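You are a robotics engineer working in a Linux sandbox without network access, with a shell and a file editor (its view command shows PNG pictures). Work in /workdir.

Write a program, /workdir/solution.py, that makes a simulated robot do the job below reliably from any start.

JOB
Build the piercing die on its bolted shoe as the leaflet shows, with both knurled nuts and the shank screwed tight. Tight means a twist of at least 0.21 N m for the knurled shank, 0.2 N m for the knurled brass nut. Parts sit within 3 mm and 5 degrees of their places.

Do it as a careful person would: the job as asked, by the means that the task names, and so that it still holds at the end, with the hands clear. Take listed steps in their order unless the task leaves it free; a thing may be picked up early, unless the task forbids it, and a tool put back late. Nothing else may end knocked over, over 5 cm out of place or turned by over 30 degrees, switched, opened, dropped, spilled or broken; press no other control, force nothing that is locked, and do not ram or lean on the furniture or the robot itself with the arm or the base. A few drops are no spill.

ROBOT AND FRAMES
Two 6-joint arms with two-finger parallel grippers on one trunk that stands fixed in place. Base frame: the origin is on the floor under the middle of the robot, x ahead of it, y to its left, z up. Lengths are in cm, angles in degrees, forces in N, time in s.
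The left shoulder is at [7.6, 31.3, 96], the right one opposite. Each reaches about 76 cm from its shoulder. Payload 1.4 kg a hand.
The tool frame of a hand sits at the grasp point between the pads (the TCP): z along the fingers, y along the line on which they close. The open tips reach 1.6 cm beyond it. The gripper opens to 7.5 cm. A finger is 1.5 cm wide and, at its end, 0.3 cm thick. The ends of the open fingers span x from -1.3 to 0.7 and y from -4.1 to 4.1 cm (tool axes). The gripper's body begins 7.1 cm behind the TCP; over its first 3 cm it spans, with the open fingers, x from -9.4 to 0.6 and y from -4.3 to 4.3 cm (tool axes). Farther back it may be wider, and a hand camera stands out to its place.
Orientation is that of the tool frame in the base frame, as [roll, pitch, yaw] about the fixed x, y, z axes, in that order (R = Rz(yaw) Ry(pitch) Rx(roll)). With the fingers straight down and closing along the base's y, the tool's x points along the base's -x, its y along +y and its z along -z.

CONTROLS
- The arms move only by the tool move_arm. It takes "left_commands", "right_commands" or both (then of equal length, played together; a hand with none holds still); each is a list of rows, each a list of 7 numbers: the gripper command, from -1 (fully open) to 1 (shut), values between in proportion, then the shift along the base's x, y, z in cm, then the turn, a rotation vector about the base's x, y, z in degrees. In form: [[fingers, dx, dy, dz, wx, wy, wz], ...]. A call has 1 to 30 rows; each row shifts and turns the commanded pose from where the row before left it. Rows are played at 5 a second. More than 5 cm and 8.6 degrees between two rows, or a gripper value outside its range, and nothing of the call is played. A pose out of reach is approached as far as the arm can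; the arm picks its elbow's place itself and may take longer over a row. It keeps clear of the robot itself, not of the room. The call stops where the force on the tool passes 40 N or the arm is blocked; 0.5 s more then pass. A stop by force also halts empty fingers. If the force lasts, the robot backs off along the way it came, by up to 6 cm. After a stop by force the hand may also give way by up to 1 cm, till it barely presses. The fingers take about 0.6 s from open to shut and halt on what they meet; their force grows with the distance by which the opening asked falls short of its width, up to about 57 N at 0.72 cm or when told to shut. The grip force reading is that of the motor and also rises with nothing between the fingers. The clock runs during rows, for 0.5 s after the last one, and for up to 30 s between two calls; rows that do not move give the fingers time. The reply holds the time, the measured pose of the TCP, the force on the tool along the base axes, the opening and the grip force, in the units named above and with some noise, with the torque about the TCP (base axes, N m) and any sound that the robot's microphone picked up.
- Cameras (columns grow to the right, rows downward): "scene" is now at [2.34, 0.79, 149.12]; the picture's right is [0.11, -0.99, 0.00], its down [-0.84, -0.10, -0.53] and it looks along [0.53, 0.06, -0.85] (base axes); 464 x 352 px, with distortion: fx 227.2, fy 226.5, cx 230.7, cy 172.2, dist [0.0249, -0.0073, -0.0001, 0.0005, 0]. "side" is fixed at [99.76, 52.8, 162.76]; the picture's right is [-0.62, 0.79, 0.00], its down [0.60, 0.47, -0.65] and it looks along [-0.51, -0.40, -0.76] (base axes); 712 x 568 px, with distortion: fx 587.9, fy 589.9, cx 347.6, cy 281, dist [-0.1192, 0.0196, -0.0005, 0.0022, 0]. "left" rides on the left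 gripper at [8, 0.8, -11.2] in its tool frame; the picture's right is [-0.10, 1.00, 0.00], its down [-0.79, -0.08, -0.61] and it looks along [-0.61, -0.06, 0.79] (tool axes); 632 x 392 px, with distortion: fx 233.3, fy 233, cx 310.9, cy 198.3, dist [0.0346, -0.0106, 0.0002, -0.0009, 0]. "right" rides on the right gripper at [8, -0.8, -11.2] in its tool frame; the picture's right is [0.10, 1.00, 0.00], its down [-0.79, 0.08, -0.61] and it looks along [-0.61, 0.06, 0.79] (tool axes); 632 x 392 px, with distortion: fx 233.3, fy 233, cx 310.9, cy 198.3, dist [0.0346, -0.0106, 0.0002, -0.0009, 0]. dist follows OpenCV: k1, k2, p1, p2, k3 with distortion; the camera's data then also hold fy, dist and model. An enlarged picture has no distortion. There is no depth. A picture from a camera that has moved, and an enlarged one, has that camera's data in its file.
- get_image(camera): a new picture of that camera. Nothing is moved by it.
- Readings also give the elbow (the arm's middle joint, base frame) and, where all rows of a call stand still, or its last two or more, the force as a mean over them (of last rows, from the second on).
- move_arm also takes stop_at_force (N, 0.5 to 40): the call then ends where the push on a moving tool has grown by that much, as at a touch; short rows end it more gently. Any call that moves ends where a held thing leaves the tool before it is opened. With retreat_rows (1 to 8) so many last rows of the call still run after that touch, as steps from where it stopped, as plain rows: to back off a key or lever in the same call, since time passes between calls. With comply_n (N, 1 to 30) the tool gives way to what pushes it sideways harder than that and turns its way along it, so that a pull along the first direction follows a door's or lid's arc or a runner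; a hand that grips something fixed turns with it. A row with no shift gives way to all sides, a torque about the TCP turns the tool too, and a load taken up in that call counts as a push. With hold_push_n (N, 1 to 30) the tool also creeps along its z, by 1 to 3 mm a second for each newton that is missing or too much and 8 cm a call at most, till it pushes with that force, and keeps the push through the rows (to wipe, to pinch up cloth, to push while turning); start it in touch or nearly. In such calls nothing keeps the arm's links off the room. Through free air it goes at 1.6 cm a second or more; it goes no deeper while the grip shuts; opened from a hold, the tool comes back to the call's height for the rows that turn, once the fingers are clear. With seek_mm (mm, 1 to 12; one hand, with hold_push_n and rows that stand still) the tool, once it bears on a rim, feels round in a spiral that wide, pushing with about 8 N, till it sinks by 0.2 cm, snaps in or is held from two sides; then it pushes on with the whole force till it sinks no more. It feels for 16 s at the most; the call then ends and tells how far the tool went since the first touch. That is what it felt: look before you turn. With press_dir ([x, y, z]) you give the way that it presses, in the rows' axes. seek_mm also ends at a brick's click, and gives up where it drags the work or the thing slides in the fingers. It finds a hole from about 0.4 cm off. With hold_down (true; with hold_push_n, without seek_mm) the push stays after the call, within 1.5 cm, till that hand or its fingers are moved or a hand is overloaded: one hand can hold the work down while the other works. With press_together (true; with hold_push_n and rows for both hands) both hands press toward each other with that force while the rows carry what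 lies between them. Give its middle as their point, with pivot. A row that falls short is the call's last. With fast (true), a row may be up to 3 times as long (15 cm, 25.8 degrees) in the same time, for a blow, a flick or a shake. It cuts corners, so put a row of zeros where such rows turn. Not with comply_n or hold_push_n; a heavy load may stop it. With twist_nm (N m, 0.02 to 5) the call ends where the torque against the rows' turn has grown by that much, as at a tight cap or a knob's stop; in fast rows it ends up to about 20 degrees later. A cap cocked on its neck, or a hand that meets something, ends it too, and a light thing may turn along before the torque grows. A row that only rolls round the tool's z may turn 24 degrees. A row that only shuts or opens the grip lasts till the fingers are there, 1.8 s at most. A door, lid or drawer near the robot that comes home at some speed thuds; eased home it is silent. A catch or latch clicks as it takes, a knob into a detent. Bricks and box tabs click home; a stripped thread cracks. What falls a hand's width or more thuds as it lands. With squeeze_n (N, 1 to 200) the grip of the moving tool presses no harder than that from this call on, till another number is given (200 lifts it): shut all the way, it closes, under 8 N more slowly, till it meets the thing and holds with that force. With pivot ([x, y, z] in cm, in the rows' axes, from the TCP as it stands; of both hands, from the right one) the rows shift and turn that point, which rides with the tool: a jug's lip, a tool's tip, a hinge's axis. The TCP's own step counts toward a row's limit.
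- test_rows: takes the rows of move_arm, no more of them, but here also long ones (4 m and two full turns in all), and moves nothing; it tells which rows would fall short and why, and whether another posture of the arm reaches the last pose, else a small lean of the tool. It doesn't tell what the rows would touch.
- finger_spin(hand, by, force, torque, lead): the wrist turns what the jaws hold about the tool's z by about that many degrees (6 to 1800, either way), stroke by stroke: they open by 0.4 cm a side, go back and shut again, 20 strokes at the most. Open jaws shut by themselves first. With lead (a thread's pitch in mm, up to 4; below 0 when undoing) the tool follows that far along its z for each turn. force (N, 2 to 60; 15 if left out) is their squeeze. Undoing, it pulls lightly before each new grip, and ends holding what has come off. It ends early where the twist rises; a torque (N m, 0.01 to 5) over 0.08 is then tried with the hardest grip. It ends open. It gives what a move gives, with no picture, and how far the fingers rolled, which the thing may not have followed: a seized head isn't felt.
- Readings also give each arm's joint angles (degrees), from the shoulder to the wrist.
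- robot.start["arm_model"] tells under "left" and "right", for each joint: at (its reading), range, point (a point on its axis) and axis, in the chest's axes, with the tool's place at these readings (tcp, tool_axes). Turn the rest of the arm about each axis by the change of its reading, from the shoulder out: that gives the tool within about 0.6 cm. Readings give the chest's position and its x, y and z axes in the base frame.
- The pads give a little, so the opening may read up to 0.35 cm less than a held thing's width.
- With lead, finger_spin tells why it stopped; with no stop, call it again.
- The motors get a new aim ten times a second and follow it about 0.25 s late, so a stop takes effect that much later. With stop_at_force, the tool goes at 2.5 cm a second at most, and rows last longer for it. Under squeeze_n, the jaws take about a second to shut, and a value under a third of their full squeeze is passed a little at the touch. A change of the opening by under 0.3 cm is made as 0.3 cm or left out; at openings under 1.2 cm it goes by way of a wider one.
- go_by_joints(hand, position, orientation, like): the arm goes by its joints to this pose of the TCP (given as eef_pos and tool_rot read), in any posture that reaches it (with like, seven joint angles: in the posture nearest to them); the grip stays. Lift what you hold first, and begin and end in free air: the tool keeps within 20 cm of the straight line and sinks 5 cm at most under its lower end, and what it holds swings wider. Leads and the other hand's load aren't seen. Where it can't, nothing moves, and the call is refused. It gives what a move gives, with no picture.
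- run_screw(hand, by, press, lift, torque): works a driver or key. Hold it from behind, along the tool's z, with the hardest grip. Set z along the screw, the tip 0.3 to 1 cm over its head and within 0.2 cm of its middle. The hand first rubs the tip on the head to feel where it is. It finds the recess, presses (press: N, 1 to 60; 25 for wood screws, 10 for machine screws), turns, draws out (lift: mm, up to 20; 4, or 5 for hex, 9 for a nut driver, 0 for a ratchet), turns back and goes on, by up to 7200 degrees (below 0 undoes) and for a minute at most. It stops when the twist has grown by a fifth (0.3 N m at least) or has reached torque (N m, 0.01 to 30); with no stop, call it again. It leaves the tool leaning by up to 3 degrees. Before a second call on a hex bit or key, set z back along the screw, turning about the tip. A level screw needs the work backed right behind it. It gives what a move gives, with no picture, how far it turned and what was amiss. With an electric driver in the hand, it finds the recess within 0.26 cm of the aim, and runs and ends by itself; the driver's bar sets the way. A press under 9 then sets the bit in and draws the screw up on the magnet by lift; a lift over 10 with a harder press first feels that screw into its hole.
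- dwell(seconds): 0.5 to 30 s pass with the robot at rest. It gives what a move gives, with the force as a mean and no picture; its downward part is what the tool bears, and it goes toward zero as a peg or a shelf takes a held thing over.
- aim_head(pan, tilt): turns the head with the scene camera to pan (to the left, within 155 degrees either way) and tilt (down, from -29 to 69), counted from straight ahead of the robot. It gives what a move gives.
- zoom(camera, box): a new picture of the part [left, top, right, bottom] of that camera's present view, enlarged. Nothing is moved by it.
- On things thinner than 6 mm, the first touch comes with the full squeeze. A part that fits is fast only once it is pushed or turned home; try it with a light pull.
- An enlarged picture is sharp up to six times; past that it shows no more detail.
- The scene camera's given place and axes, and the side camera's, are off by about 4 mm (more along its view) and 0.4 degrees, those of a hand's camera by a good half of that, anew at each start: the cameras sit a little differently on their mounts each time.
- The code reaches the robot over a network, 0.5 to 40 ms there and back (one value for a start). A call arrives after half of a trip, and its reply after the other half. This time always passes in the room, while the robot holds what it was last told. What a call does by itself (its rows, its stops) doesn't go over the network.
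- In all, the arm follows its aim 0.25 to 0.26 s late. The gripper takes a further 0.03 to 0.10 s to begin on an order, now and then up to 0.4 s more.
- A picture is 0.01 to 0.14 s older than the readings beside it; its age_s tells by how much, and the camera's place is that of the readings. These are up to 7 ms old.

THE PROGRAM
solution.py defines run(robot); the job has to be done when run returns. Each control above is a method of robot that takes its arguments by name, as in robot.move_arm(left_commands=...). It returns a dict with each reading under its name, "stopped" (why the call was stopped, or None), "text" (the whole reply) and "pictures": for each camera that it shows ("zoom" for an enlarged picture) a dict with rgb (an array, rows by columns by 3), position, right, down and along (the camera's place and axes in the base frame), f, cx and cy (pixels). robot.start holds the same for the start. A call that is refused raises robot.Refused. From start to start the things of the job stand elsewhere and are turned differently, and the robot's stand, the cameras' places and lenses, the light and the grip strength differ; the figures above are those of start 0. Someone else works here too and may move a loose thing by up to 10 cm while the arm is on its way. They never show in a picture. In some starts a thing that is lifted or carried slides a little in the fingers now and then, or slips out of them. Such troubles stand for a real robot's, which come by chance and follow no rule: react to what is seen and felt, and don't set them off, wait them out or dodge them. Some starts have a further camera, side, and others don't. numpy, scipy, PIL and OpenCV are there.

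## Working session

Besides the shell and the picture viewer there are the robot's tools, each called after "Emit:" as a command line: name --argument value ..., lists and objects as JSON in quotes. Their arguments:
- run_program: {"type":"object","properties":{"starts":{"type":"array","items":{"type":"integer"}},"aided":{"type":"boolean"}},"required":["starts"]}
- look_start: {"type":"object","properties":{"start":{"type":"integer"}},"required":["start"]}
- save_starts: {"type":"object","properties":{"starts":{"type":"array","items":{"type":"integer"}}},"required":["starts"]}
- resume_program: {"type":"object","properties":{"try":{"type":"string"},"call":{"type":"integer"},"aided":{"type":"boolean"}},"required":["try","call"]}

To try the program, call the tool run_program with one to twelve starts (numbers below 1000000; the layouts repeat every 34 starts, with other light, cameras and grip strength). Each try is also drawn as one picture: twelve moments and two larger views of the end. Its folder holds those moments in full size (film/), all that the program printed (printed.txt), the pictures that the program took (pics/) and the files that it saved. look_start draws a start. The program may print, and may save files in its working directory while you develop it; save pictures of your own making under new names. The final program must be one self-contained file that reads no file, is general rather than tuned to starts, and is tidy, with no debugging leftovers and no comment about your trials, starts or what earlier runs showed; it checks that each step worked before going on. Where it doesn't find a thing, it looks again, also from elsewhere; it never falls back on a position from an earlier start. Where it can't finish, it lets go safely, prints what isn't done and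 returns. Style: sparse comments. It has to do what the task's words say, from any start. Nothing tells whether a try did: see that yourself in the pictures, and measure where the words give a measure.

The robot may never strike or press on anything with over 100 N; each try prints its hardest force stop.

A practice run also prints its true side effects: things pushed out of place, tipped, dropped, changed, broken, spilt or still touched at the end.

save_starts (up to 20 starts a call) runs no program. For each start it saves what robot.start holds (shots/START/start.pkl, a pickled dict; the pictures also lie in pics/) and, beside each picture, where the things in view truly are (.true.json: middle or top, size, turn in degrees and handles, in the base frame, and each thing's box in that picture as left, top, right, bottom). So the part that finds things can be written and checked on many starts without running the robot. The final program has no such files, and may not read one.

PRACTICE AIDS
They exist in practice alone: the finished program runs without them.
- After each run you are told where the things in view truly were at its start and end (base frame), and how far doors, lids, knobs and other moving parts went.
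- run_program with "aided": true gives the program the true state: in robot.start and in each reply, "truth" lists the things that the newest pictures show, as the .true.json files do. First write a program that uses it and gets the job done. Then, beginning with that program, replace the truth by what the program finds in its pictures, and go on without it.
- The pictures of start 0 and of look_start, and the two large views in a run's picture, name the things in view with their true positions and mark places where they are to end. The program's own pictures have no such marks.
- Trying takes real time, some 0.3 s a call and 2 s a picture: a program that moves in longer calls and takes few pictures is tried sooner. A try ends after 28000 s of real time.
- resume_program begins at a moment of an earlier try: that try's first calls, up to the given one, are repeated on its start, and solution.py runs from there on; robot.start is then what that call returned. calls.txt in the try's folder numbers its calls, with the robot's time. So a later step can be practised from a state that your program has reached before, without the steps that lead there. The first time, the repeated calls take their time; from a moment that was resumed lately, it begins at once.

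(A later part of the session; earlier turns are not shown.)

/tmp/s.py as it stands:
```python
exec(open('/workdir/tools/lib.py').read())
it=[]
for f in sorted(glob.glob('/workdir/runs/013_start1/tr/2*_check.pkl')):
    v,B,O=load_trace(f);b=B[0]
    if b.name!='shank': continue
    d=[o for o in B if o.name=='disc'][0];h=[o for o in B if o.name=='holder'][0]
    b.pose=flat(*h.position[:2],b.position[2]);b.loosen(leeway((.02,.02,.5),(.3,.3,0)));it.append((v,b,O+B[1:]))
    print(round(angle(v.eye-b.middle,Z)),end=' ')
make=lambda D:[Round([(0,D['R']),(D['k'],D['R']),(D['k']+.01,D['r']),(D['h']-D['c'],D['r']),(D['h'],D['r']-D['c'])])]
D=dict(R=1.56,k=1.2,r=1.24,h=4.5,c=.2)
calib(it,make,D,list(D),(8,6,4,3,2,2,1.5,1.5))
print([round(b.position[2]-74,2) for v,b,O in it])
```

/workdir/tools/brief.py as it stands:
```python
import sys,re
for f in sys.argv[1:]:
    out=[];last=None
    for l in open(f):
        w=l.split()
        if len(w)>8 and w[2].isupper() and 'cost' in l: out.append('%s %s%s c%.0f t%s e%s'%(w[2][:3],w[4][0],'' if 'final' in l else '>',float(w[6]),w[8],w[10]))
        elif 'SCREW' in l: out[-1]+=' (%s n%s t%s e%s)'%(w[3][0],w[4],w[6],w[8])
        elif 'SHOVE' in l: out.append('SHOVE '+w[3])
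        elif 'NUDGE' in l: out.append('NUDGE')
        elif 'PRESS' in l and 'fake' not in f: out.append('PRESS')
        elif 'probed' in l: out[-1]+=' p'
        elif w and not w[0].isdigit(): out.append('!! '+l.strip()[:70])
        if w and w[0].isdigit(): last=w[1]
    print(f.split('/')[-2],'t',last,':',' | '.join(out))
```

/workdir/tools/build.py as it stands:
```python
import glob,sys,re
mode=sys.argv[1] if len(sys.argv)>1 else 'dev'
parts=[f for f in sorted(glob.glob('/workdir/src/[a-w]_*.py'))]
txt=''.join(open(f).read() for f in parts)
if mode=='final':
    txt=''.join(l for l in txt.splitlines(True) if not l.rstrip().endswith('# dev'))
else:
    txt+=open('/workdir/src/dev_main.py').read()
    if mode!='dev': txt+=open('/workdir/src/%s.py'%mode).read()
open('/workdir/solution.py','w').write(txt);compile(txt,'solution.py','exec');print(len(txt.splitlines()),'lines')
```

Emit:
run_program --starts '[20,21,22,23]'

```text
start 20: the program ran to its end; ended at 1353 s after 1006 calls; force stops 0; side effects: none; picture: runs/027_start20/film.png
truly, at the start (base frame, cm): black die block middle [31.9, -7.5, 74.8], turned 131.0 degrees; yellow stripper plate middle [37.8, 16.9, 74.4], turned -102.0 degrees; short locating pin middle [56.9, 4.6, 75.0], turned -79.0 degrees; red punch holder middle [32.8, -36.6, 76.2], turned -103.0 degrees; black backing disc middle [47.6, -43.0, 74.4], turned -178.0 degrees; guide pillar middle [60.5, 33.5, 80.0], turned -100.0 degrees; steel die button middle [55.1, -21.9, 74.8], turned 7.0 degrees; green spacer middle [51.4, 30.2, 74.5], turned -64.0 degrees; blue die spring middle [61.1, -9.2, 76.6], turned -117.0 degrees; brass guide bush middle [49.3, -28.7, 75.2], turned -11.0 degrees; piercing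 punch middle [58.9, 24.1, 77.2], turned -100.0 degrees; guide pillar middle [59.6, 28.6, 80.0], turned -100.0 degrees; steel die button middle [32.9, 1.1, 74.8], turned 130.0 degrees; green spacer middle [29.0, 10.0, 74.5], turned -90.0 degrees; blue die spring middle [60.2, -30.9, 76.6], turned 48.0 degrees; brass guide bush middle [41.3, -52.4, 75.2], turned 1.0 degrees
truly, at the end (base frame, cm): black die block middle [44.9, -5.0, 77.2], turned 90.0 degrees; yellow stripper plate middle [45.1, -5.0, 79.4], turned -90.0 degrees; short locating pin middle [45.0, -5.0, 77.8], turned -55.0 degrees; red punch holder middle [45.1, -5.0, 84.6], turned 90.0 degrees; black backing disc middle [45.0, -5.0, 85.0], turned 120.0 degrees; guide pillar middle [45.1, 3.5, 79.8], turned -100.0 degrees; steel die button middle [45.0, -3.5, 77.2], turned -174.0 degrees; green spacer middle [45.1, -1.0, 78.5], turned -148.0 degrees; blue die spring middle [45.1, 3.6, 79.0], turned -94.0 degrees; brass guide bush middle [45.2, 3.5, 82.8], turned 19.0 degrees; piercing punch middle [45.1, -3.4, 81.9], turned -124.0 degrees; guide pillar middle [45.0, -13.5, 79.8], turned 165.0 degrees; steel die button middle [44.9, -6.6, 77.2], turned -118.0 degrees; green spacer middle [45.0, -9.0, 78.5], turned -6.0 degrees; blue die spring middle [44.9, -13.4, 79.0], turned 92.0 degrees; brass guide bush middle [45.0, -13.5, 82.8], turned 104.0 degrees

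start 21: the program ran to its end; ended at 1182 s after 767 calls; force stops 0; side effects: none; picture: runs/027_start21/film.png
truly, at the start (base frame, cm): black die block middle [36.8, 6.5, 74.8], turned -52.0 degrees; yellow stripper plate middle [39.4, 44.5, 74.4], turned -121.0 degrees; short locating pin middle [46.7, 42.8, 75.0], turned 150.0 degrees; red punch holder middle [31.1, -12.9, 76.2], turned -91.0 degrees; black backing disc middle [48.2, -33.0, 74.4], turned -42.0 degrees; guide pillar middle [58.4, 46.8, 80.0], turned -100.0 degrees; steel die button middle [74.7, 28.6, 74.8], turned 98.0 degrees; green spacer middle [32.3, 21.5, 74.5], turned -170.0 degrees; blue die spring middle [62.9, 8.4, 76.6], turned -66.0 degrees; brass guide bush middle [48.0, -8.0, 75.2], turned -26.0 degrees; piercing punch middle [56.8, 37.5, 77.2], turned -100.0 degrees; guide pillar middle [57.6, 41.9, 80.0], turned -100.0 degrees; steel die button middle [56.1, 52.4, 74.8], turned 146.0 degrees; green spacer middle [39.3, 35.4, 74.5], turned -81.0 degrees; blue die spring middle [39.0, -15.0, 76.6], turned -127.0 degrees; brass guide bush middle [62.1, -38.3, 75.2], turned 78.0 degrees
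truly, at the end (base frame, cm): black die block middle [49.9, 10.1, 77.2], turned -90.0 degrees; yellow stripper plate middle [50.0, 10.0, 79.4], turned -91.0 degrees; short locating pin middle [49.9, 10.1, 77.8], turned 102.0 degrees; red punch holder middle [50.0, 10.0, 84.6], turned 90.0 degrees; black backing disc middle [50.0, 10.0, 85.0], turned -74.0 degrees; guide pillar middle [50.0, 18.5, 79.8], turned -100.0 degrees; steel die button middle [49.9, 11.7, 77.2], turned 119.0 degrees; green spacer middle [50.0, 14.1, 78.5], turned -96.0 degrees; blue die spring middle [50.1, 18.6, 79.0], turned -55.0 degrees; brass guide bush middle [50.0, 1.5, 82.8], turned -63.0 degrees; piercing punch middle [50.0, 8.4, 81.9], turned 116.0 degrees; guide pillar middle [50.0, 1.5, 79.8], turned 142.0 degrees; steel die button middle [49.9, 8.5, 77.2], turned 24.0 degrees; green spacer middle [49.9, 6.0, 78.5], turned -81.0 degrees; blue die spring middle [49.8, 1.5, 79.0], turned -128.0 degrees; brass guide bush middle [50.1, 18.5, 82.8], turned -17.0 degrees

start 22: the program ran to its end; ended at 1658 s after 1181 calls; force stops 0; side effects: none; picture: runs/027_start22/film.png
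truly, at the start (base frame, cm): black die block middle [33.7, 16.1, 74.8], turned -123.0 degrees; yellow stripper plate middle [39.5, 48.4, 74.4], turned -24.0 degrees; short locating pin middle [41.6, 32.3, 75.0], turned 102.0 degrees; red punch holder middle [35.5, -9.3, 76.2], turned -78.0 degrees; black backing disc middle [55.0, -32.9, 74.4], turned 119.0 degrees; guide pillar middle [56.2, 37.9, 80.0], turned -120.0 degrees; steel die button middle [41.2, 15.7, 74.8], turned -104.0 degrees; green spacer middle [46.3, 16.8, 74.5], turned -129.0 degrees; blue die spring middle [65.7, -40.4, 76.6], turned 144.0 degrees; brass guide bush middle [46.2, -17.7, 75.2], turned -95.0 degrees; piercing punch middle [51.4, 29.7, 77.2], turned -120.0 degrees; guide pillar middle [53.6, 33.6, 80.0], turned -120.0 degrees; steel die button middle [38.1, 7.9, 74.8], turned 98.0 degrees; green spacer middle [70.3, 31.6, 74.5], turned -169.0 degrees; blue die spring middle [36.0, -38.7, 76.6], turned -21.0 degrees; brass guide bush middle [62.9, -22.8, 75.2], turned 76.0 degrees
truly, at the end (base frame, cm): black die block middle [49.9, 0.0, 77.2], turned -90.0 degrees; yellow stripper plate middle [49.9, -0.1, 79.4], turned -90.0 degrees; short locating pin middle [49.9, -0.1, 77.8], turned 100.0 degrees; red punch holder middle [50.0, 0.0, 84.6], turned -90.0 degrees; black backing disc middle [50.0, -0.1, 85.0], turned -139.0 degrees; guide pillar middle [50.0, -8.5, 79.8], turned 143.0 degrees; steel die button middle [50.0, -1.7, 77.2], turned 175.0 degrees; green spacer middle [50.0, -4.0, 78.5], turned 122.0 degrees; blue die spring middle [50.1, 8.4, 79.0], turned 179.0 degrees; brass guide bush middle [50.0, -8.6, 82.8], turned -97.0 degrees; piercing punch middle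 [50.0, -1.6, 81.9], turned 113.0 degrees; guide pillar middle [50.0, 8.5, 79.8], turned 25.0 degrees; steel die button middle [50.0, 1.5, 77.2], turned 17.0 degrees; green spacer middle [50.0, 3.9, 78.5], turned 166.0 degrees; blue die spring middle [49.9, -8.6, 79.0], turned 50.0 degrees; brass guide bush middle [50.1, 8.4, 82.8], turned 125.0 degrees

start 23: the program ran to its end; ended at 1366 s after 810 calls; force stops 0; side effects: none; picture: runs/027_start23/film.png
truly, at the start (base frame, cm): black die block middle [31.5, -9.7, 74.8], turned -43.0 degrees; yellow stripper plate middle [31.1, 12.7, 74.4], turned 101.0 degrees; short locating pin middle [39.3, 35.5, 75.0], turned -5.0 degrees; red punch holder middle [27.7, -28.3, 76.2], turned -82.0 degrees; black backing disc middle [51.3, -29.7, 74.4], turned 83.0 degrees; guide pillar middle [52.5, 37.7, 80.0], turned -87.0 degrees; steel die button middle [37.4, 5.8, 74.8], turned 47.0 degrees; green spacer middle [72.1, 19.5, 74.5], turned -95.0 degrees; blue die spring middle [60.3, -14.1, 76.6], turned -57.0 degrees; brass guide bush middle [48.8, -20.4, 75.2], turned 36.0 degrees; piercing punch middle [53.0, 28.2, 77.2], turned -87.0 degrees; guide pillar middle [52.8, 32.7, 80.0], turned -87.0 degrees; steel die button middle [41.9, 30.7, 74.8], turned -5.0 degrees; green spacer middle [45.0, 48.6, 74.5], turned 90.0 degrees; blue die spring middle [53.2, -11.6, 76.6], turned -161.0 degrees; brass guide bush middle [28.0, -53.2, 75.2], turned 99.0 degrees
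truly, at the end (base frame, cm): black die block middle [44.9, -5.0, 77.2], turned -90.0 degrees; yellow stripper plate middle [45.0, -5.0, 79.4], turned 90.0 degrees; short locating pin middle [44.9, -5.0, 77.8], turned 41.0 degrees; red punch holder middle [45.1, -5.1, 84.6], turned 90.0 degrees; black backing disc middle [45.0, -5.0, 85.0], turned -72.0 degrees; guide pillar middle [45.0, -13.5, 79.8], turned -62.0 degrees; steel die button middle [44.9, -6.5, 77.2], turned -11.0 degrees; green spacer middle [45.0, -1.0, 78.5], turned -155.0 degrees; blue die spring middle [45.1, 3.4, 79.0], turned -32.0 degrees; brass guide bush middle [45.1, 3.5, 82.8], turned 60.0 degrees; piercing punch middle [45.1, -6.7, 81.9], turned 104.0 degrees; guide pillar middle [45.1, 3.5, 79.8], turned -123.0 degrees; steel die button middle [45.0, -3.3, 77.2], turned -75.0 degrees; green spacer middle [45.0, -8.9, 78.5], turned 42.0 degrees; blue die spring middle [44.9, -13.6, 79.0], turned 43.0 degrees; brass guide bush middle [45.0, -13.5, 82.8], turned -155.0 degrees
```

```bash
cd /workdir && for s in 20 21 22 23; do echo "== $s"; cat runs/027_start$s/printed.txt | tail -5; grep "Trying\|Stopped\|Not done\|is built\|HOLDER off" runs/027_start$s/log.txt | cut -c1-200; done
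```

```text
== 20
Trying again: the button is not where it was
Trying again: the button did not go in
786 972   HOLDER off [-0.01  0.01  0.07]
801 1013   HOLDER off [-0.01  0.02  0.33]
818 1040   HOLDER off [ 0.06  0.04 -0.05]
971 1291   HOLDER off [-0.32  0.35 -0.  ]
988 1315   HOLDER off [-0.21 -0.02 -0.02]
1005 1346   HOLDER off [-0.1  -0.05 -0.02]
The die is built, with both nuts and the shank tight.
== 21
Trying again: the block slipped out of the fingers
Trying again: the button is not where it was
734 1127   HOLDER off [-0.35  0.3  -0.02]
751 1150   HOLDER off [ 0.02  0.2  -0.01]
766 1175   HOLDER off [ 0.03 -0.07 -0.03]
The die is built, with both nuts and the shank tight.
== 22
Trying again: the button is not where it was
833 1070   HOLDER off [-0.2  -0.19 -0.04]
848 1091   HOLDER off [ 0.02 -0.2  -0.05]
862 1120   HOLDER off [-0.03 -0.05 -0.06]
876 1149   HOLDER off [-0.09 -0.08 -0.18]
892 1186   HOLDER off [-0.08 -0.1  -0.02]
903 1204   HOLDER off [-0.09 -0.06 -0.02]
Trying again: the punch stands 4 mm high
933 1245   HOLDER off [-0.26 -0.18 -0.16]
948 1272   HOLDER off [ 0.08 -0.2  -0.17]
964 1309   HOLDER off [ 0.03 -0.02 -0.14]
1163 1620   HOLDER off [-0.28  0.3  -0.01]
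1180 1652   HOLDER off [-0.05 -0.08  0.  ]
The die is built, with both nuts and the shank tight.
== 23
Trying again: the pin is not where it was
599 930   HOLDER off [-0.08 -0.24 -0.01]
614 965   HOLDER off [-0.07 -0.02 -0.02]
771 1266   HOLDER off [-0.34  0.3  -0.09]
788 1305   HOLDER off [-0.13  0.2  -0.04]
809 1357   HOLDER off [-0.1  -0.05 -0.06]
The die is built, with both nuts and the shank tight.
```

View /workdir/runs/027_start22/film.png

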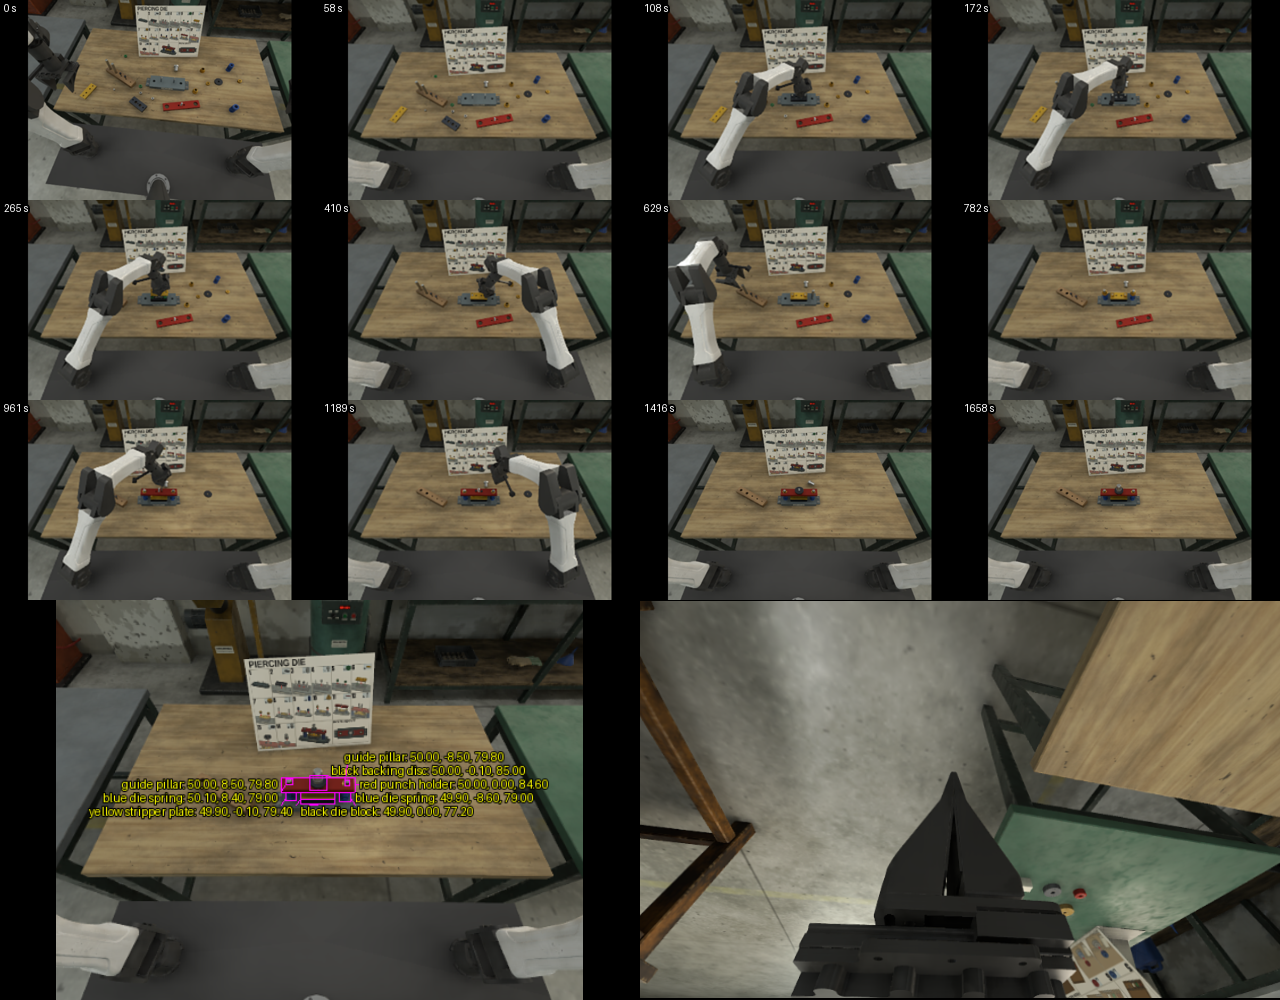

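```bash
cd /workdir; python3 tools/brief.py runs/027_start22/log.txt | fold -w 200 | tail -60
```

```text
027_start22 t 1658 : BLO l c1 t20 e124/61 | BUT l c3 t25 e125/61 p | BUT l c2 t20 e115/65 | !! Trying again: the button is not where it was | BUT l c2 t20 e94/65 | PIN l c1 t20 e126/63 | SPA l c3 t25 
e98/65 | SPA l c5 t40 e49/100 | STR l c2 t25 e118/62 | NUT r c1 t-10 e54/60 (r n36 t30 e55) | NUT r c3 t30 e103/61 (l n56 t15 e45) | PIL l c3 t30 e84/57 | PIL l c0 t0 e62/66 | SPR r c1 t15 e127/62 | S
PR r c5 t35 e54/64 | BUS r c2 t15 e96/60 | BUS r c5 t35 e71/60 | HOL l c1 t8 e53/57 p | PUN l c9 t35 e104/67 p p p p p p | PUN l c4 t-5 e59/53 p p | NUDGE | NUDGE | PRESS | NUDGE | NUDGE | PRESS | !! 
Trying again: the punch stands 4 mm high | NUDGE | NUDGE | PUN l c5 t-10 e58/60 | DIS r c2 t25 e88/60 | SHOVE shank | SHA r c6 t-42 e68/66 p (r n32 t45 e57) | NUDGE | !! The die is built, with both nu
ts and the shank tight.
```

```bash
cd /workdir && python3 tools/build.py final && wc -l solution.py && sed -n 1,700p solution.py
```

```text
2317 lines
2317 solution.py
from collections import namedtuple
from contextlib import suppress
from functools import cached_property, lru_cache, partial

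import cv2
import numpy as np
from scipy.linalg import block_diag
from scipy.spatial.transform import Rotation

X, Y, Z = np.eye(3)
TABLE = 74.0


# ---------------------------------------------------------------- frames

def turn(vec):
    return cv2.Rodrigues(np.radians(np.asarray(vec, float)))[0]


def turn_of(R):
    return Rotation.from_matrix(R).as_rotvec(degrees=True)


def frame(p=(0, 0, 0), R=None):
    T = np.eye(4)
    T[:3, 3] = p
    if R is not None:
        T[:3, :3] = R
    return T


def hinge(axis, degrees):
    """Frames turned about x, y or z (0, 1, 2) by an angle or an array of them."""
    a, i, j = np.radians(degrees), (axis + 1) % 3, (axis + 2) % 3
    T = np.tile(np.eye(4), np.shape(a) + (1, 1))
    T[..., i, i] = T[..., j, j] = np.cos(a)
    T[..., j, i], T[..., i, j] = np.sin(a), -np.sin(a)
    return T


def inv(T):
    return np.linalg.inv(T)


def apply(T, P):
    return np.asarray(P) @ T[:3, :3].T + T[:3, 3]


def flat(x, y, z, yaw=0.0):
    return frame((x, y, z), turn(Z * yaw))


def shifted(T, d):
    return frame(d) @ T


def nudged(T, d, about):
    """T shifted by d[:3] and turned by d[3:] about a point."""
    R = turn(d[3:])
    return frame(about + R @ (T[:3, 3] - about) + d[:3], R @ T[:3, :3])


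def difference(A, B, point=np.zeros(3)):
    """The shift of a point of a frame, and the turn, that lead from pose A to pose B."""
    return np.r_[apply(B, point) - apply(A, point), turn_of(B[:3, :3] @ A[:3, :3].T)]


def heading(v):
    return np.degrees(np.arctan2(v[1], v[0]))


def angle(a, b):
    return np.degrees(np.arctan2(norm(np.cross(a, b)), np.dot(a, b)))


def norm(v):
    return np.linalg.norm(v, axis=-1)


def unit(v):
    return v / (norm(v)[..., None] + 1e-12)


def wrap(a, period=360.0):
    return (a + period / 2) % period - period / 2


def swing(a, b):
    """The smallest turn that takes direction a to direction b."""
    return turn(unit(np.cross(a, b)) * angle(a, b))


# ---------------------------------------------------------------- solids

def segment(a, b, step):
    a, b = np.asarray(a, float), np.asarray(b, float)
    n = max(2, int(norm(b - a) / step))
    return a + np.outer((np.arange(n) + .5) / n, b - a), np.tile(unit(b - a), (n, 1))


def circle(x, y, z, r, step):
    n = max(12, int(2 * np.pi * r / step))
    a = (np.arange(n) + .5) * 2 * np.pi / n
    return np.c_[x + r * np.cos(a), y + r * np.sin(a), np.full(n, z)], np.c_[-np.sin(a), np.cos(a), np.zeros(n)]


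class Round:
    """A turned solid along z, given by (z, radius) corners of its outside and of its bore."""

    def __init__(self, outside, bore=(), x=0.0, y=0.0, rims=None):
        self.outside, self.bore = np.array(outside, float), np.array(bore, float)
        self.x, self.y = x, y
        self.rims = list(outside) + list(bore) if rims is None else rims
        r = self.outside[:, 1].max()
        self.low = np.array([x - r, y - r, self.outside[0, 0]])
        self.high = np.array([x + r, y + r, self.outside[-1, 0]])

    def distance(self, P):
        r, z = np.hypot(P[..., 0] - self.x, P[..., 1] - self.y), P[..., 2]
        out = r - np.interp(z, *self.outside.T)
        if len(self.bore):
            out = np.maximum(out, np.interp(z, *self.bore.T) - r)
        up = np.maximum(self.low[2] - z, z - self.high[2])
        return np.where((out > 0) & (up > 0), np.hypot(out, up), np.maximum(out, up))

    def edges(self, eye, step):
        found = [circle(self.x, self.y, z, r, step) for z, r in self.rims]
        dx, dy = eye[0] - self.x, eye[1] - self.y
        for (z0, r), (z1, r1) in zip(self.outside, self.outside[1:]):
            if abs(r - r1) < 1e-6 and z1 - z0 > .25 and np.hypot(dx, dy) > 1.2 * r:
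                for side in (1, -1):
                    a = np.arctan2(dy, dx) + side * np.arccos(r / np.hypot(dx, dy))
                    x, y = self.x + r * np.cos(a), self.y + r * np.sin(a)
                    found.append(segment((x, y, z0), (x, y, z1), step))
        return found


class Slab:
    """A box with upright holes, given as (x, radius), along its middle line."""

    def __init__(self, length, width, z0, z1, holes=(), x=0.0):
        self.low = np.array([x - length / 2, -width / 2, z0])
        self.high = np.array([x + length / 2, width / 2, z1])
        self.holes = holes

    def distance(self, P):
        d = np.maximum(self.low - P, P - self.high)
        out = norm(np.maximum(d, 0)) + np.minimum(d.max(-1), 0)
        for x, r in self.holes:
            out = np.maximum(out, r - np.hypot(P[..., 0] - x, P[..., 1]))
        return out

    def edges(self, eye, step):
        (x0, y0, z0), (x1, y1, z1) = self.low, self.high
        ring = [(x0, y0), (x1, y0), (x1, y1), (x0, y1)]
        found = []
        for a, b in zip(ring, ring[1:] + ring[:1]):
            found += [segment((*a, z), (*b, z), 1.5 * step) for z in (z0, z1)]
            found.append(segment((*a, z0), (*a, z1), 1.5 * step))
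        return found + [circle(x, 0, z1, r, step) for x, r in self.holes]


def crosses(solid, A, B, margin, samples=24):
    """Which of the lines from the points A to the point B pass through a solid."""
    D = B - A
    D = np.where(np.abs(D) < 1e-9, 1e-9, D)
    t0, t1 = (solid.low - max(margin, 0) - A) / D, (solid.high + max(margin, 0) - A) / D
    near, far = np.maximum(np.minimum(t0, t1).max(1), 0), np.minimum(np.maximum(t0, t1).min(1), 1)
    hit = far > near
    if hit.any():
        t = near[hit, None] + (far - near)[hit, None] * ((np.arange(samples) + .5) / samples) ** 1.5
        hit[hit] = solid.distance(A[hit, None] + t[..., None] * D[hit, None]).min(1) < margin
    return hit


class Finger:
    """One finger in the tool frame: a wedge whose inner face lies half the opening from the middle."""

    def __init__(self, side, opening):
        self.side, self.half = side, opening / 2
        ys = side * self.half, side * (self.half + 3.2)
        self.low, self.high = np.array([-9.6, min(ys), -7.3]), np.array([.65, max(ys), 1.6])

    @staticmethod
    def back(z):
        return np.interp(z, (-5.6, -4.2, 1.6), (-9.6, -5.9, -.6))

    @staticmethod
    def thickness(z):
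        return np.interp(z, (-6, -1.3, 1.6), (3.1, .76, .22))

    def distance(self, P):
        x, u, z = P[..., 0], self.side * P[..., 1] - self.half, P[..., 2]
        return np.max([x - .65, .74 * (self.back(z) - x), -u, .92 * (u - self.thickness(z)), z - 1.6, -7.3 - z], 0)


class Lines:
    """Edges without a body."""

    def __init__(self, lines):
        self.lines = np.array(lines)
        self.low, self.high = self.lines.min((0, 1)), self.lines.max((0, 1))

    def distance(self, P):
        return np.ones(P.shape[:-1])

    def edges(self, eye, step):
        return [segment(a, b, step) for a, b in self.lines]


class Shape:
    def __init__(self, name, solids, tint=None, grip=None, weight=0.0):
        self.name, self.solids, self.tint, self.grip, self.weight = name, solids, tint, grip, weight
        self.low = np.min([s.low for s in solids], 0)
        self.high = np.max([s.high for s in solids], 0)
        self.middle, self.radius = (self.low + self.high) / 2, norm(self.high - self.low) / 2
        self.round = len(solids) == 1 and isinstance(solids[0], Round)

    def distance(self, P):
        return np.min([s.distance(P) for s in self.solids], 0)

    @cached_property
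    def filling(self):
        axes = (np.linspace(a, b, int((b - a) / .15) + 2) for a, b in zip(self.low, self.high))
        P = np.stack(np.meshgrid(*axes), -1).reshape(-1, 3)
        return P[self.distance(P) < .03]

    @cached_property
    def centre(self):
        return self.filling.mean(0)

    @cached_property
    def skin(self):
        return np.random.default_rng(0).permutation(self.filling[self.distance(self.filling) > -.12])

    @cached_property
    def lying(self):
        """The pose in which a turned part rests on its side, top end toward x."""
        corners = self.solids[0].outside - (self.centre[2], 0)
        leans = np.radians(np.arange(-25, 25.1, .5))
        heights = (np.outer(np.cos(leans), corners[:, 1]) + np.outer(np.sin(leans), corners[:, 0])).max(1)
        R = turn(Y * (90 + np.degrees(leans[heights.argmin()])))
        return frame(Z * heights.min() - R @ Z * self.centre[2], R)


def leeway(shift, turns, R=np.eye(3)):
    """Covariance of a pose from its spreads along (cm) and about (degrees) the axes R."""
    A = np.kron(np.eye(2), R) * np.maximum(np.r_[shift * np.ones(3), turns * np.ones(3)], 1e-3)
    return A @ A.T


class Body:
    """A shape at a pose. Once loosened, a fit may move it about its pivot, and its riders with it."""

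    def __init__(self, shape, pose, riders=()):
        self.shape, self.pose, self.riders = shape, pose, riders
        self.give = self.expected = self.pivot = self.spread = None

    def loosen(self, give, pivot=None):
        self.give, self.expected = give, self.pose
        self.pivot = self.shape.middle if pivot is None else pivot
        return self

    def move_to(self, pose):
        move, self.pose = pose @ inv(self.pose), pose
        for rider in self.riders:
            rider.pose = move @ rider.pose
            if getattr(rider, 'expected', None) is not None:
                rider.expected = move @ rider.expected

    @property
    def name(self):
        return self.shape.name

    @property
    def position(self):
        return self.pose[:3, 3]

    @property
    def axis(self):
        return self.pose[:3, 2]

    @property
    def middle(self):
        return apply(self.pose, self.shape.middle)

    def points(self, count=None):
        return apply(self.pose, self.shape.skin[:count])

    def distance(self, P):
        return self.shape.distance(apply(inv(self.pose), P))

    def edges(self, eye, step):
        eye = apply(inv(self.pose), eye)
        P, D = (np.vstack(v) for v in zip(*(e for s in self.shape.solids for e in s.edges(eye, step))))
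        seen = ~np.any([crosses(s, P, eye, -.015) for s in self.shape.solids], 0)
        return P[seen], D[seen]

    def hides(self, P, eye, margin):
        way = unit(P - eye)
        near = norm(np.cross(self.middle - eye, way)) < self.shape.radius + .2
        if near.any():
            back = inv(self.pose)
            P, eye = apply(back, P[near]), apply(back, eye)
            near[near] = np.any([crosses(s, P, eye, margin) for s in self.shape.solids], 0)
        return near


# ---------------------------------------------------------------- the kit

def tube(radius, height, bore, bevel=0.0, sink=0.0):
    return Round(bevelled(radius, 0, height, bevel), bevelled(bore, 0, height, -sink))


def bevelled(radius, z0, z1, bevel):
    ends = [(z0, radius - bevel), (z0 + abs(bevel), radius), (z1 - abs(bevel), radius), (z1, radius - bevel)]
    return ends if bevel else ends[1:3]


def pairs(*holes):
    return [(side * x, r) for x, r in holes for side in (1, -1)]


def stud(x, radius, z0, z1):
    top = [(z1 - .11, radius), (z1, radius - .11)]
    return Round([(z0, radius)] + top, x=x, rims=top)


# Where a part is held: its width there, the stretch of its axis with that width, and the height of the finger tips;
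# and where it is pressed: the opening of the fingers, and the height of the face that their tips bear on.
Grip = namedtuple('Grip', 'width low high tip straddle face')

SHOE = Shape('shoe', [Slab(22, 8.38, 0, 2.39, pairs((8.5, .815)))]
             + [Slab(2.6, 5.95, 0, .85, x=x) for x in (12.3, -12.3)]
             + [stud(x, .39, 2.39, 7.39) for x in (4, -4)]
             + [Round([(.85, .72), (1.4, .72)], x=x, y=y, rims=[(1.4, .62)]) for x in (12.35, -12.35) for y in (1.6, -1.6)], 'grey')
RACK_HOLES = [(-8.6, .91), (-3.6, .91), (.9, .5), (4.9, .5), (8.7, .38)]
RACK = Shape('rack', [Slab(21.9, 4.8, 0, 2.83, RACK_HOLES)], 'beech')
LEAFLET = Shape('leaflet', [Slab(42, .5, 0, 31)], 'grey')

BLOCK = Shape('block', [Slab(10.4, 4.6, 0, 1.6, pairs((4, .435), (1.6, .822)) + [(0, .325)])],
              'grey', Grip(4.6, 0, 1.6, .3, 2.6, 1.6), 5.2)
STRIPPER = Shape('stripper', [Slab(10.4, 4.6, 0, .8, pairs((4, .44), (1.6, .48)))], 'gold', Grip(4.6, 0, .8, .15, 2.6, .8), 2)
HOLDER = Shape('holder', [Slab(21.6, 4.6, 0, 1.4, pairs((8.5, 1.24), (1.6, .425))), stud(0, .5, 1.4, 4.4)],
               'red', Grip(1, 1.4, 4.3, 1.8, 2.6, 1.4), 6)
BUTTON = Shape('button', [tube(.8, 1.6, .433, .104)], 'grey', Grip(1.6, .1, 1.5, .85, 0, 1.6))
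PIN = Shape('pin', [Round([(0, .22), (.085, .305), (1.2, .305), (1.21, .6), (1.946, .6), (2.1, .446)])],
            'grey', Grip(1.2, 1.2, 1.95, 1.2, 0, 2.1))
SPACER = Shape('spacer', [tube(1.1, 1, .433, .05, .05)], 'green', Grip(2.2, 0, 1, .2, 1.5, 1))
NUT = Shape('nut', [tube(1.192, 1.2, .432, 0, .083)], 'gold', Grip(2.4, 0, 1.2, .3, 1.6, 1.2))
PILLAR = Shape('pillar', [Round(bevelled(.8, 0, 10.8, .16))], 'grey', Grip(1.6, .15, 10.65, 8.2, 0, 10.8), 1.7)
SPRING = Shape('spring', [tube(1.595, 5.2, .911)], 'blue', Grip(3.2, 0, 5.2, 3, 2.4, 5.2), 1)
BUSH = Shape('bush', [Round(bevelled(1.7, 0, .8, .05) + [(.81, 1.2), (2.257, 1.2), (2.4, 1.057)], bevelled(.836, 0, 2.4, -.05))],
             'gold', Grip(2.4, .8, 2.25, 1.25, 2.8, .8), .7)
PUNCH = Shape('punch', [Round([(0, .4), (4.49, .4), (4.5, .65), (5.24, .65), (5.3, .59)])], 'grey', Grip(1.3, 4.5, 5.25, 4.35, 0, 5.3))
DISC = Shape('disc', [tube(2.6, .8, .55)], 'grey', Grip(5.2, 0, .8, .15, 2.6, .8), 1.3)
SHANK = Shape('shank', [Round([(0, 1.57), (1.19, 1.57), (1.2, 1.25), (4.2, 1.25), (4.4, 1.05)], [(0, .55), (1.6, .55), (1.61, -2)],
                              rims=[(0, 1.57), (0, .55), (1.19, 1.57), (1.2, 1.25), (4.2, 1.25), (4.4, 1.05)])],
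              'grey', Grip(2.5, 1.2, 4.2, 2, 0, 4.4), 1.6)

# Colours as (log red/green, log green/blue) against the table's wood, and how far they may stray.
TINTS = dict(red=(.9, -.13, .45), gold=(.15, .85, .55), green=(-.75, .13, .4), blue=(-.5, -.8, .3),
             grey=(-.2, -.36, .26), beech=(.11, .05, .07), wood=(0, 0, .1))

REVERSIBLE = (BUTTON, SPACER, NUT, PILLAR, SPRING, DISC)
UNSTEADY = (PIN, PILLAR, PUNCH)
THREADED = (NUT, SHANK)
AFLOAT = (PILLAR, BUSH, PUNCH, DISC, SHANK)

# Where each part goes on the shoe: its x and z there, the part that guides it in, the level at which that begins,
# and how far above its seat the fingers have to let it go.
Seat = namedtuple('Seat', 'shape x z guide entry drop')
SEATS = [Seat(shape, x, *rest) for shape, xs, *rest in (
    (BLOCK, (0,), 2.39, SHOE, 7.39, 0),
    (BUTTON, (-1.6, 1.6), 2.39, BLOCK, 3.99, .9),
    (PIN, (0,), 2.79, BLOCK, 3.99, .2),
    (SPACER, (-4, 4), 3.99, SHOE, 7.39, 0),
    (STRIPPER, (0,), 4.99, SHOE, 7.39, 0),
    (NUT, (-4, 4), 5.79, SHOE, 7.39, .8),
    (PILLAR, (-8.5, 8.5), .4, SHOE, 2.39, 0),
    (SPRING, (-8.5, 8.5), 2.39, PILLAR, 11.2, 0),
    (BUSH, (-8.5, 8.5), 7.59, PILLAR, 11.2, 0),
    (HOLDER, (0,), 8.39, BUSH, 9.99, 0),
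    (PUNCH, (-1.6, 1.6), 5.29, HOLDER, 9.79, .3),
< truncated lines 387-394 >
...)]


# ---------------------------------------------------------------- fitting models to pictures

class View:
    """An undistorted picture and the pose of its camera."""

    def __init__(self, pic):
        self.f, self.centre = pic['f'], np.array([pic['cx'], pic['cy']])
        rgb = np.ascontiguousarray(pic['rgb'])
        if pic.get('dist') is not None:
            lens = np.array([[self.f, 0, pic['cx']], [0, pic.get('fy', self.f), pic['cy']], [0, 0, 1]])
            square = np.array([[self.f, 0, pic['cx']], [0, self.f, pic['cy']], [0, 0, 1]])
            rgb = cv2.undistort(rgb, lens, np.array(pic['dist'], float), None, square)
        u, _, v = np.linalg.svd(np.c_[pic['right'], pic['down'], pic['along']])
        self.pose = frame(pic['position'], u @ v)
        self.rgb = rgb
        self.size = np.array(rgb.shape[1::-1])
        soft = cv2.GaussianBlur(rgb.astype(np.float32), (0, 0), .8)
        self.tones = cv2.transform(soft, np.array([[.33, .34, .33], [.75, -.75, 0], [.4, .4, -.8]]))
        rows = self.tones[::4]
        grain = np.median((norm(np.diff(rows, axis=1)) / (rows[:, 1:, 0] + 25))[rows[:, 1:, 0] > 0])
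        self.faint = max(.012, 1.6 * grain)

    @property
    def eye(self):
        return self.pose[:3, 3]

    def project(self, P):
        C = apply(inv(self.pose), P)
        return C[..., :2] / np.maximum(C[..., 2:], 1e-3) * self.f + self.centre

    def ray(self, uv):
        uv = (np.asarray(uv, float) - self.centre) / self.f
        return np.concatenate([uv, np.ones(uv.shape[:-1] + (1,))], -1) @ self.pose[:3, :3].T

    def on_level(self, uv, z):
        d = self.ray(uv)
        return self.eye + d * ((z - self.eye[2]) / np.minimum(d[..., 2:], -1e-3))

    def inside(self, uv, margin=3):
        return np.all((uv > margin) & (uv < self.size - 1 - margin), -1)

    def normals(self, P, D):
        along = unit(self.project(P + .01 * D) - self.project(P))
        return np.c_[-along[:, 1], along[:, 0]]

    @cached_property
    def edges(self):
        """Edge direction at doubled angle, saturated in contrast."""
        gx, gy = (cv2.Sobel(self.tones, -1, *d) for d in ((1, 0), (0, 1)))
        scale = (8 * (self.tones[..., 0] + 25)) ** 2
        xx, yy, xy = (np.einsum('ijk,ijk->ij', a, b) / scale for a, b in ((gx, gx), (gy, gy), (gx, gy)))
        around = cv2.GaussianBlur(xx + yy, (0, 0), 2.5)
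        return np.dstack([xx - yy, 2 * xy]) / (.5 * (xx + yy) + around + np.float32(1.5 * self.faint) ** 2)[..., None]

    def nearest_edges(self, uv, n, reach):
        step = .5 if reach <= 4 else 1.0
        offsets = np.arange(-reach - 2 * step, reach + 2.1 * step, step)
        line = uv[:, None] + offsets[:, None] * n[:, None]
        along = 1.3 * np.c_[-n[:, 1], n[:, 0]][:, None]
        tones = sum(sample(self.tones, line + k * along) for k in (-1, 0, 1)) / 3
        slope = norm(tones[:, 2:] - tones[:, :-2]) / (2 * step)
        a, b, c = slope[:, :-2], slope[:, 1:-1], slope[:, 2:]
        contrast = b / (tones[:, 2:-2, 0] + 25)
        place = offsets[2:-2] + step * .5 * (a - c) / np.minimum(a - 2 * b + c, -1e-6)
        clear = contrast ** 2 / (contrast ** 2 + (2 * self.faint) ** 2)
        merit = ((b >= a) & (b > c) & (contrast > self.faint)) * clear * np.exp(-(place / reach) ** 2 * 1.5)
        rows, best = np.arange(len(uv)), merit.argmax(1)
        found = merit[rows, best] > 0
        return np.where(found, place[rows, best], 0), found * clear[rows, best]


def sample(image, uv):
    shape = uv.shape[:-1]
    uv = uv.reshape(-1, 2).astype(np.float32)
    rows = np.zeros((len(uv) // 512 + 1, 512, 2), np.float32)
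    rows.reshape(-1, 2)[:len(uv)] = uv
    got = cv2.remap(image, rows, None, cv2.INTER_LINEAR, borderMode=cv2.BORDER_REPLICATE)
    return got.reshape(len(rows) * 512, -1)[:len(uv)].reshape(shape + image.shape[2:])


def support(field, uv, n):
    """How well the edges of a picture run along model points with normals n, point by point."""
    both = sample(field, uv)
    return both[..., 0] * (n[:, 0] ** 2 - n[:, 1] ** 2) + both[..., 1] * 2 * n[:, 0] * n[:, 1]


def outline(view, body, others=(), spacing=4.0):
    """Points (body frame) on those edges of a body that a view shows, and the edges' directions."""
    step = spacing * norm(body.middle - view.eye) / view.f
    P, D = body.edges(view.eye, step)
    W = apply(body.pose, P)
    keep = view.inside(view.project(W)) & ((W - view.eye) @ view.pose[:3, 2] > 2)
    P, D, W = P[keep], D[keep], W[keep]
    for other in others:
        if other is not body and len(P):
            keep = ~other.hides(W, view.eye, .1 if other.name == 'hand' else -.015)
            P, D, W = P[keep], D[keep], W[keep]
    return P, D


def drawn(view, body, P, D, pose=None):
    pose = body.pose if pose is None else pose
    W = apply(pose, P)
    return view.project(W), view.normals(W, D @ pose[:3, :3].T)


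def match(view, body, others=()):
    """Mean edge support of a body as it is posed, and the number of points behind it."""
    P, D = outline(view, body, others, 2.5)
    if len(P) < 8:
        return 0.0, len(P)
    uv, n = drawn(view, body, P, D)
    return float(np.max([support(view.edges, uv + k * n, n) for k in (-.7, 0, .7)], 0).mean()), len(P)


def slide(field, uv, n, reach, blur):
    """Edge support for every shift of a drawn outline within reach (pixels)."""
    low = np.floor(uv.min(0)).astype(int) - int(2 * blur)
    size = np.ceil(uv.max(0)).astype(int) - low + 1 + int(2 * blur)
    at = np.rint(uv - low).astype(int)
    stencil = np.zeros((size[1], size[0], 2), np.float32)
    np.add.at(stencil, (at[:, 1], at[:, 0]), np.c_[n[:, 0] ** 2 - n[:, 1] ** 2, 2 * n[:, 0] * n[:, 1]] / len(uv))
    move = np.float32([[1, 0, reach - low[0]], [0, 1, reach - low[1]]])
    window = cv2.warpAffine(field, move, tuple(int(s) for s in size + 2 * reach), flags=cv2.INTER_NEAREST)
    return cv2.matchTemplate(window, cv2.GaussianBlur(stencil, (0, 0), blur), cv2.TM_CCORR)


def peak(score):
    _, best, _, at = cv2.minMaxLoc(score)
    return best, np.array(at, float)


def likeliest(view, shape, poses, count, reach=2.5):
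    """The few of many poses whose outlines fit a view best, each shifted level by up to so many cm to where it does."""
    scale, found = .4, []
    field = cv2.resize(view.edges, None, fx=scale, fy=scale, interpolation=cv2.INTER_AREA)
    for pose in poses:
        body = Body(shape, pose)
        P, D = outline(view, body)
        if len(P) > 15:
            uv, n = drawn(view, body, P, D)
            pixels = int(reach * scale * view.f / norm(body.middle - view.eye))
            score, at = peak(slide(field, (uv + .5) * scale - .5, n, pixels, 1.5))
            found.append((score, shifted(pose, view.on_level(view.project(body.middle) + (at - pixels) / scale, body.middle[2]) - body.middle)))
    return [pose for _, pose in sorted(found, key=lambda hit: -hit[0])[:count]]


def offset(body):
    """Shift of the pivot and turn that have led a loosened body away from where it was expected."""
    return difference(body.expected, body.pose, body.pivot)


def sensitivity(view, W, n, body, movers):
    """How far points W of a body move in a picture, along n, for each shift and turn of the movers."""
    C = apply(inv(view.pose), W)
    pull = np.c_[n, -(n * C[:, :2]).sum(1) / C[:, 2]] * (view.f / C[:, 2:]) @ view.pose[:3, :3].T
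    J = np.zeros((len(W), len(movers), 6))
    for k, mover in enumerate(movers):
        sign = int(mover is body or body in mover.riders) - int(view in mover.riders)
        if sign:
            J[:, k] = sign * np.c_[pull, np.radians(np.cross(W - apply(mover.pose, mover.pivot), pull))]
    return J.reshape(len(W), -1)


def advance(movers, step):
    for mover, d in zip(movers, step.reshape(-1, 6)):
        mover.move_to(nudged(mover.pose, d, apply(mover.pose, mover.pivot)))


def refine(views, bodies, others=(), reaches=(6, 4, 3, 2, 1.5, 1.5), hand=None):
    """Moves the loosened bodies, and the hand that the views ride on, till the bodies' edges lie on those of the views."""
    movers = [b for b in [*bodies, hand] if b is not None and b.give is not None]
    prior = block_diag(*(np.linalg.inv(b.give) for b in movers))
    everything = [*bodies, *(o for o in others if o not in bodies)]
    for k, reach in enumerate(reaches):
        if k % 3 == 0:
            lines = [(v, b, *outline(v, b, everything)) for v in views for b in bodies]
        rows = [(np.zeros((1, len(prior))), [0.], [0.])]
        for view, body, P, D in lines:
            if len(P) >= 4:
                uv, n = drawn(view, body, P, D)
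                miss, weight = view.nearest_edges(uv, n, reach)
                rows.append((sensitivity(view, apply(body.pose, P), n, body, movers), miss, weight / max(1, len(P) / 120)))
        J, miss, weight = (np.concatenate(v) for v in zip(*rows))
        back = -prior @ np.concatenate([offset(b) for b in movers])
        step, noise = np.zeros(len(prior)), max(.5, reach / 3)
        for _ in range(4):
            w = weight / (1 + ((miss - J @ step) / noise) ** 2) / (3 * noise) ** 2
            info = prior + J.T @ (J * w[:, None])
            step = np.linalg.solve(info, back + J.T @ (w * miss))
        advance(movers, step)
    spread = np.linalg.inv(info)
    for k, mover in enumerate(movers):
        mover.spread = spread[6 * k:6 * k + 6, 6 * k:6 * k + 6]


def agreement(view, bodies, others):
    found = [match(view, b, [*bodies, *others]) for b in bodies]
    return sum(score * count for score, count in found) / max(sum(count for _, count in found), 40)


def lock_on(view, bodies, others=(), hand=None):
    """Searches a view over all the leeway of the bodies and the hand, fits there, and tells how well."""
    movers = [b for b in [*bodies, hand] if b is not None and b.give is not None]
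    lines = [(b, *outline(view, b, [*bodies, *others])) for b in bodies]
    lines = [(*drawn(view, b, P, D), np.stack([sensitivity(view, apply(b.pose, P), np.tile(e, (len(P), 1)), b, movers)
                                               for e in np.eye(2)], 1)) for b, P, D in lines if len(P)]
    if sum(len(line[0]) for line in lines) < 15:
        return 0.0
    uv, n, G = (np.concatenate(v) for v in zip(*lines))
    give, mean = block_diag(*(b.give for b in movers)), G.mean(0)
    drift = mean @ give @ mean.T + np.eye(2)
    gain = give @ mean.T @ np.linalg.inv(drift)
    draws = np.random.default_rng(0).multivariate_normal(np.zeros(len(give)), give - gain @ mean @ give, 60, check_valid='ignore')
    draws[0] = 0
    warp = np.sqrt(np.mean(((G @ draws.T) * n[..., None]).sum(1) ** 2))
    scale = float(np.clip(2 / warp, .25, .7))
    field = cv2.resize(view.edges, None, fx=scale, fy=scale, interpolation=cv2.INTER_AREA)
    reach = int(min(3.5 * np.sqrt(drift.diagonal().max()) + 4, 260) * scale)
    grid = np.stack(np.meshgrid(*[np.arange(-reach, reach + 1) / scale] * 2), -1)
    likely = np.exp(-((grid @ np.linalg.inv(drift)) * grid).sum(-1) / 40).astype(np.float32)
    peaks = []
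    for draw in draws[:int(np.clip(8 * (warp * scale) ** 2, 4, 60))]:
        score, at = peak(slide(field, (uv + G @ draw + .5) * scale - .5, n, reach, 1.2) * likely)
        peaks.append((score, draw + gain @ (at - reach) / scale))
    things = movers + [rider for mover in movers for rider in mover.riders]

    def state():
        return [(thing, thing.pose, getattr(thing, 'expected', None)) for thing in things]

    def restore(saved):
        for thing, pose, expected in saved:
            thing.pose, thing.expected = pose, expected

    start, tried = state(), []
    for _, step in sorted(peaks, key=lambda p: -p[0])[:5] + [(0, 0 * draws[0])]:
        restore(start)
        advance(movers, step)
        refine([view], bodies, others, (12, 9, 7, 5, 3, 2) if scale < .4 else (6, 4, 3, 2), hand)
        strain = sum(offset(b) @ np.linalg.solve(b.give, offset(b)) for b in movers if b is hand or len(movers) == 1)
        tried.append((agreement(view, bodies, others) - min(.004 * strain, .1), state()))
        if tried[-1][0] > .8:
            break
    score, best = max(tried, key=lambda t: t[0])
    restore(best)
    return score


# ---------------------------------------------------------------- finding things

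CELL, CORNER, CELLS = .2, np.array([-10., -100.]), (550, 1000)
BENCH = np.array([[16, -95.], [86, 95.]])
TIPPINGS = np.array([turn((a, b, 0)) for a in range(-12, 13, 2) for b in range(-12, 13, 2)])


def cells(P):
    at = ((P[..., :2] - CORNER) / CELL).astype(int)
    return np.clip(at[..., 0], 0, CELLS[0] - 1), np.clip(at[..., 1], 0, CELLS[1] - 1)


def relief(bodies):
    """The height of the table and all that is on it, cell by cell."""
    heights = np.full(CELLS, TABLE, np.float32)
    for body in bodies:
        P = body.points()
        np.maximum.at(heights, cells(P), P[:, 2].astype(np.float32))
    return heights


def settled(view, body, heights):
    """The pose in which a body rests on the things under it, and still shows in the same place of a view."""
    uv, pose = view.project(body.points(50)), body.pose
    for _ in range(5):
        centre = apply(pose, body.shape.centre)
        P = centre + (apply(pose, body.shape.skin[:500]) - centre) @ TIPPINGS.swapaxes(1, 2)
        lifts = (heights[cells(P)] - P[..., 2]).max(1)
        k = (lifts - 2 * TIPPINGS[:, 2, 2]).argmin()
        pose, P = nudged(pose, np.r_[0, 0, lifts[k], turn_of(TIPPINGS[k])], centre), P[k, :50] + lifts[k] * Z
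        seen = view.on_level(uv, P[:, 2:])
        yaw = np.angle(np.vdot(*((Q - Q.mean(0)) @ (1, 1j, 0) for Q in (P, seen))), True)
        pose = nudged(pose, np.r_[.7 * (seen - P).mean(0), 0, 0, yaw], P.mean(0))
    return pose


def disc(radius):
    return cv2.getStructuringElement(cv2.MORPH_ELLIPSE, (2 * round(radius) + 1,) * 2)


class Overview(View):
    """Pictures from one place, joined into one that looks straight down, with maps of its colours."""

    SCALE = 12.0

    def __init__(self, views):
        eye, (low, high) = views[0].eye, BENCH
        f, (cy, cx) = self.SCALE * (eye[2] - TABLE), (high - eye[:2]) * self.SCALE
        size = tuple(int(s) for s in (high - low)[::-1] * self.SCALE)
        total = np.zeros(size[::-1] + (4,), np.float32)
        for view in views:
            free = np.pad(np.ones(view.size[::-1] - 2, np.uint8), 1)
            weight = np.minimum(cv2.distanceTransform(free, cv2.DIST_L2, 3), 10)[..., None]
            lens = np.array([[view.f, 0, view.centre[0]], [0, view.f, view.centre[1]], [0, 0, 1]])
            H = np.array([[f, 0, cx], [0, f, cy], [0, 0, 1]]) @ np.array([-Y, -X, -Z]) @ view.pose[:3, :3] @ np.linalg.inv(lens)
            total += cv2.warpPerspective(np.dstack([view.rgb * weight, weight]), H, size, flags=cv2.INTER_CUBIC)
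        rgb = np.clip(total[..., :3] / np.maximum(total[..., 3:], .1), 0, 255).astype(np.uint8)
        super().__init__(dict(rgb=rgb, f=f, cx=cx, cy=cy, position=eye, right=-Y, down=-X, along=-Z))
```

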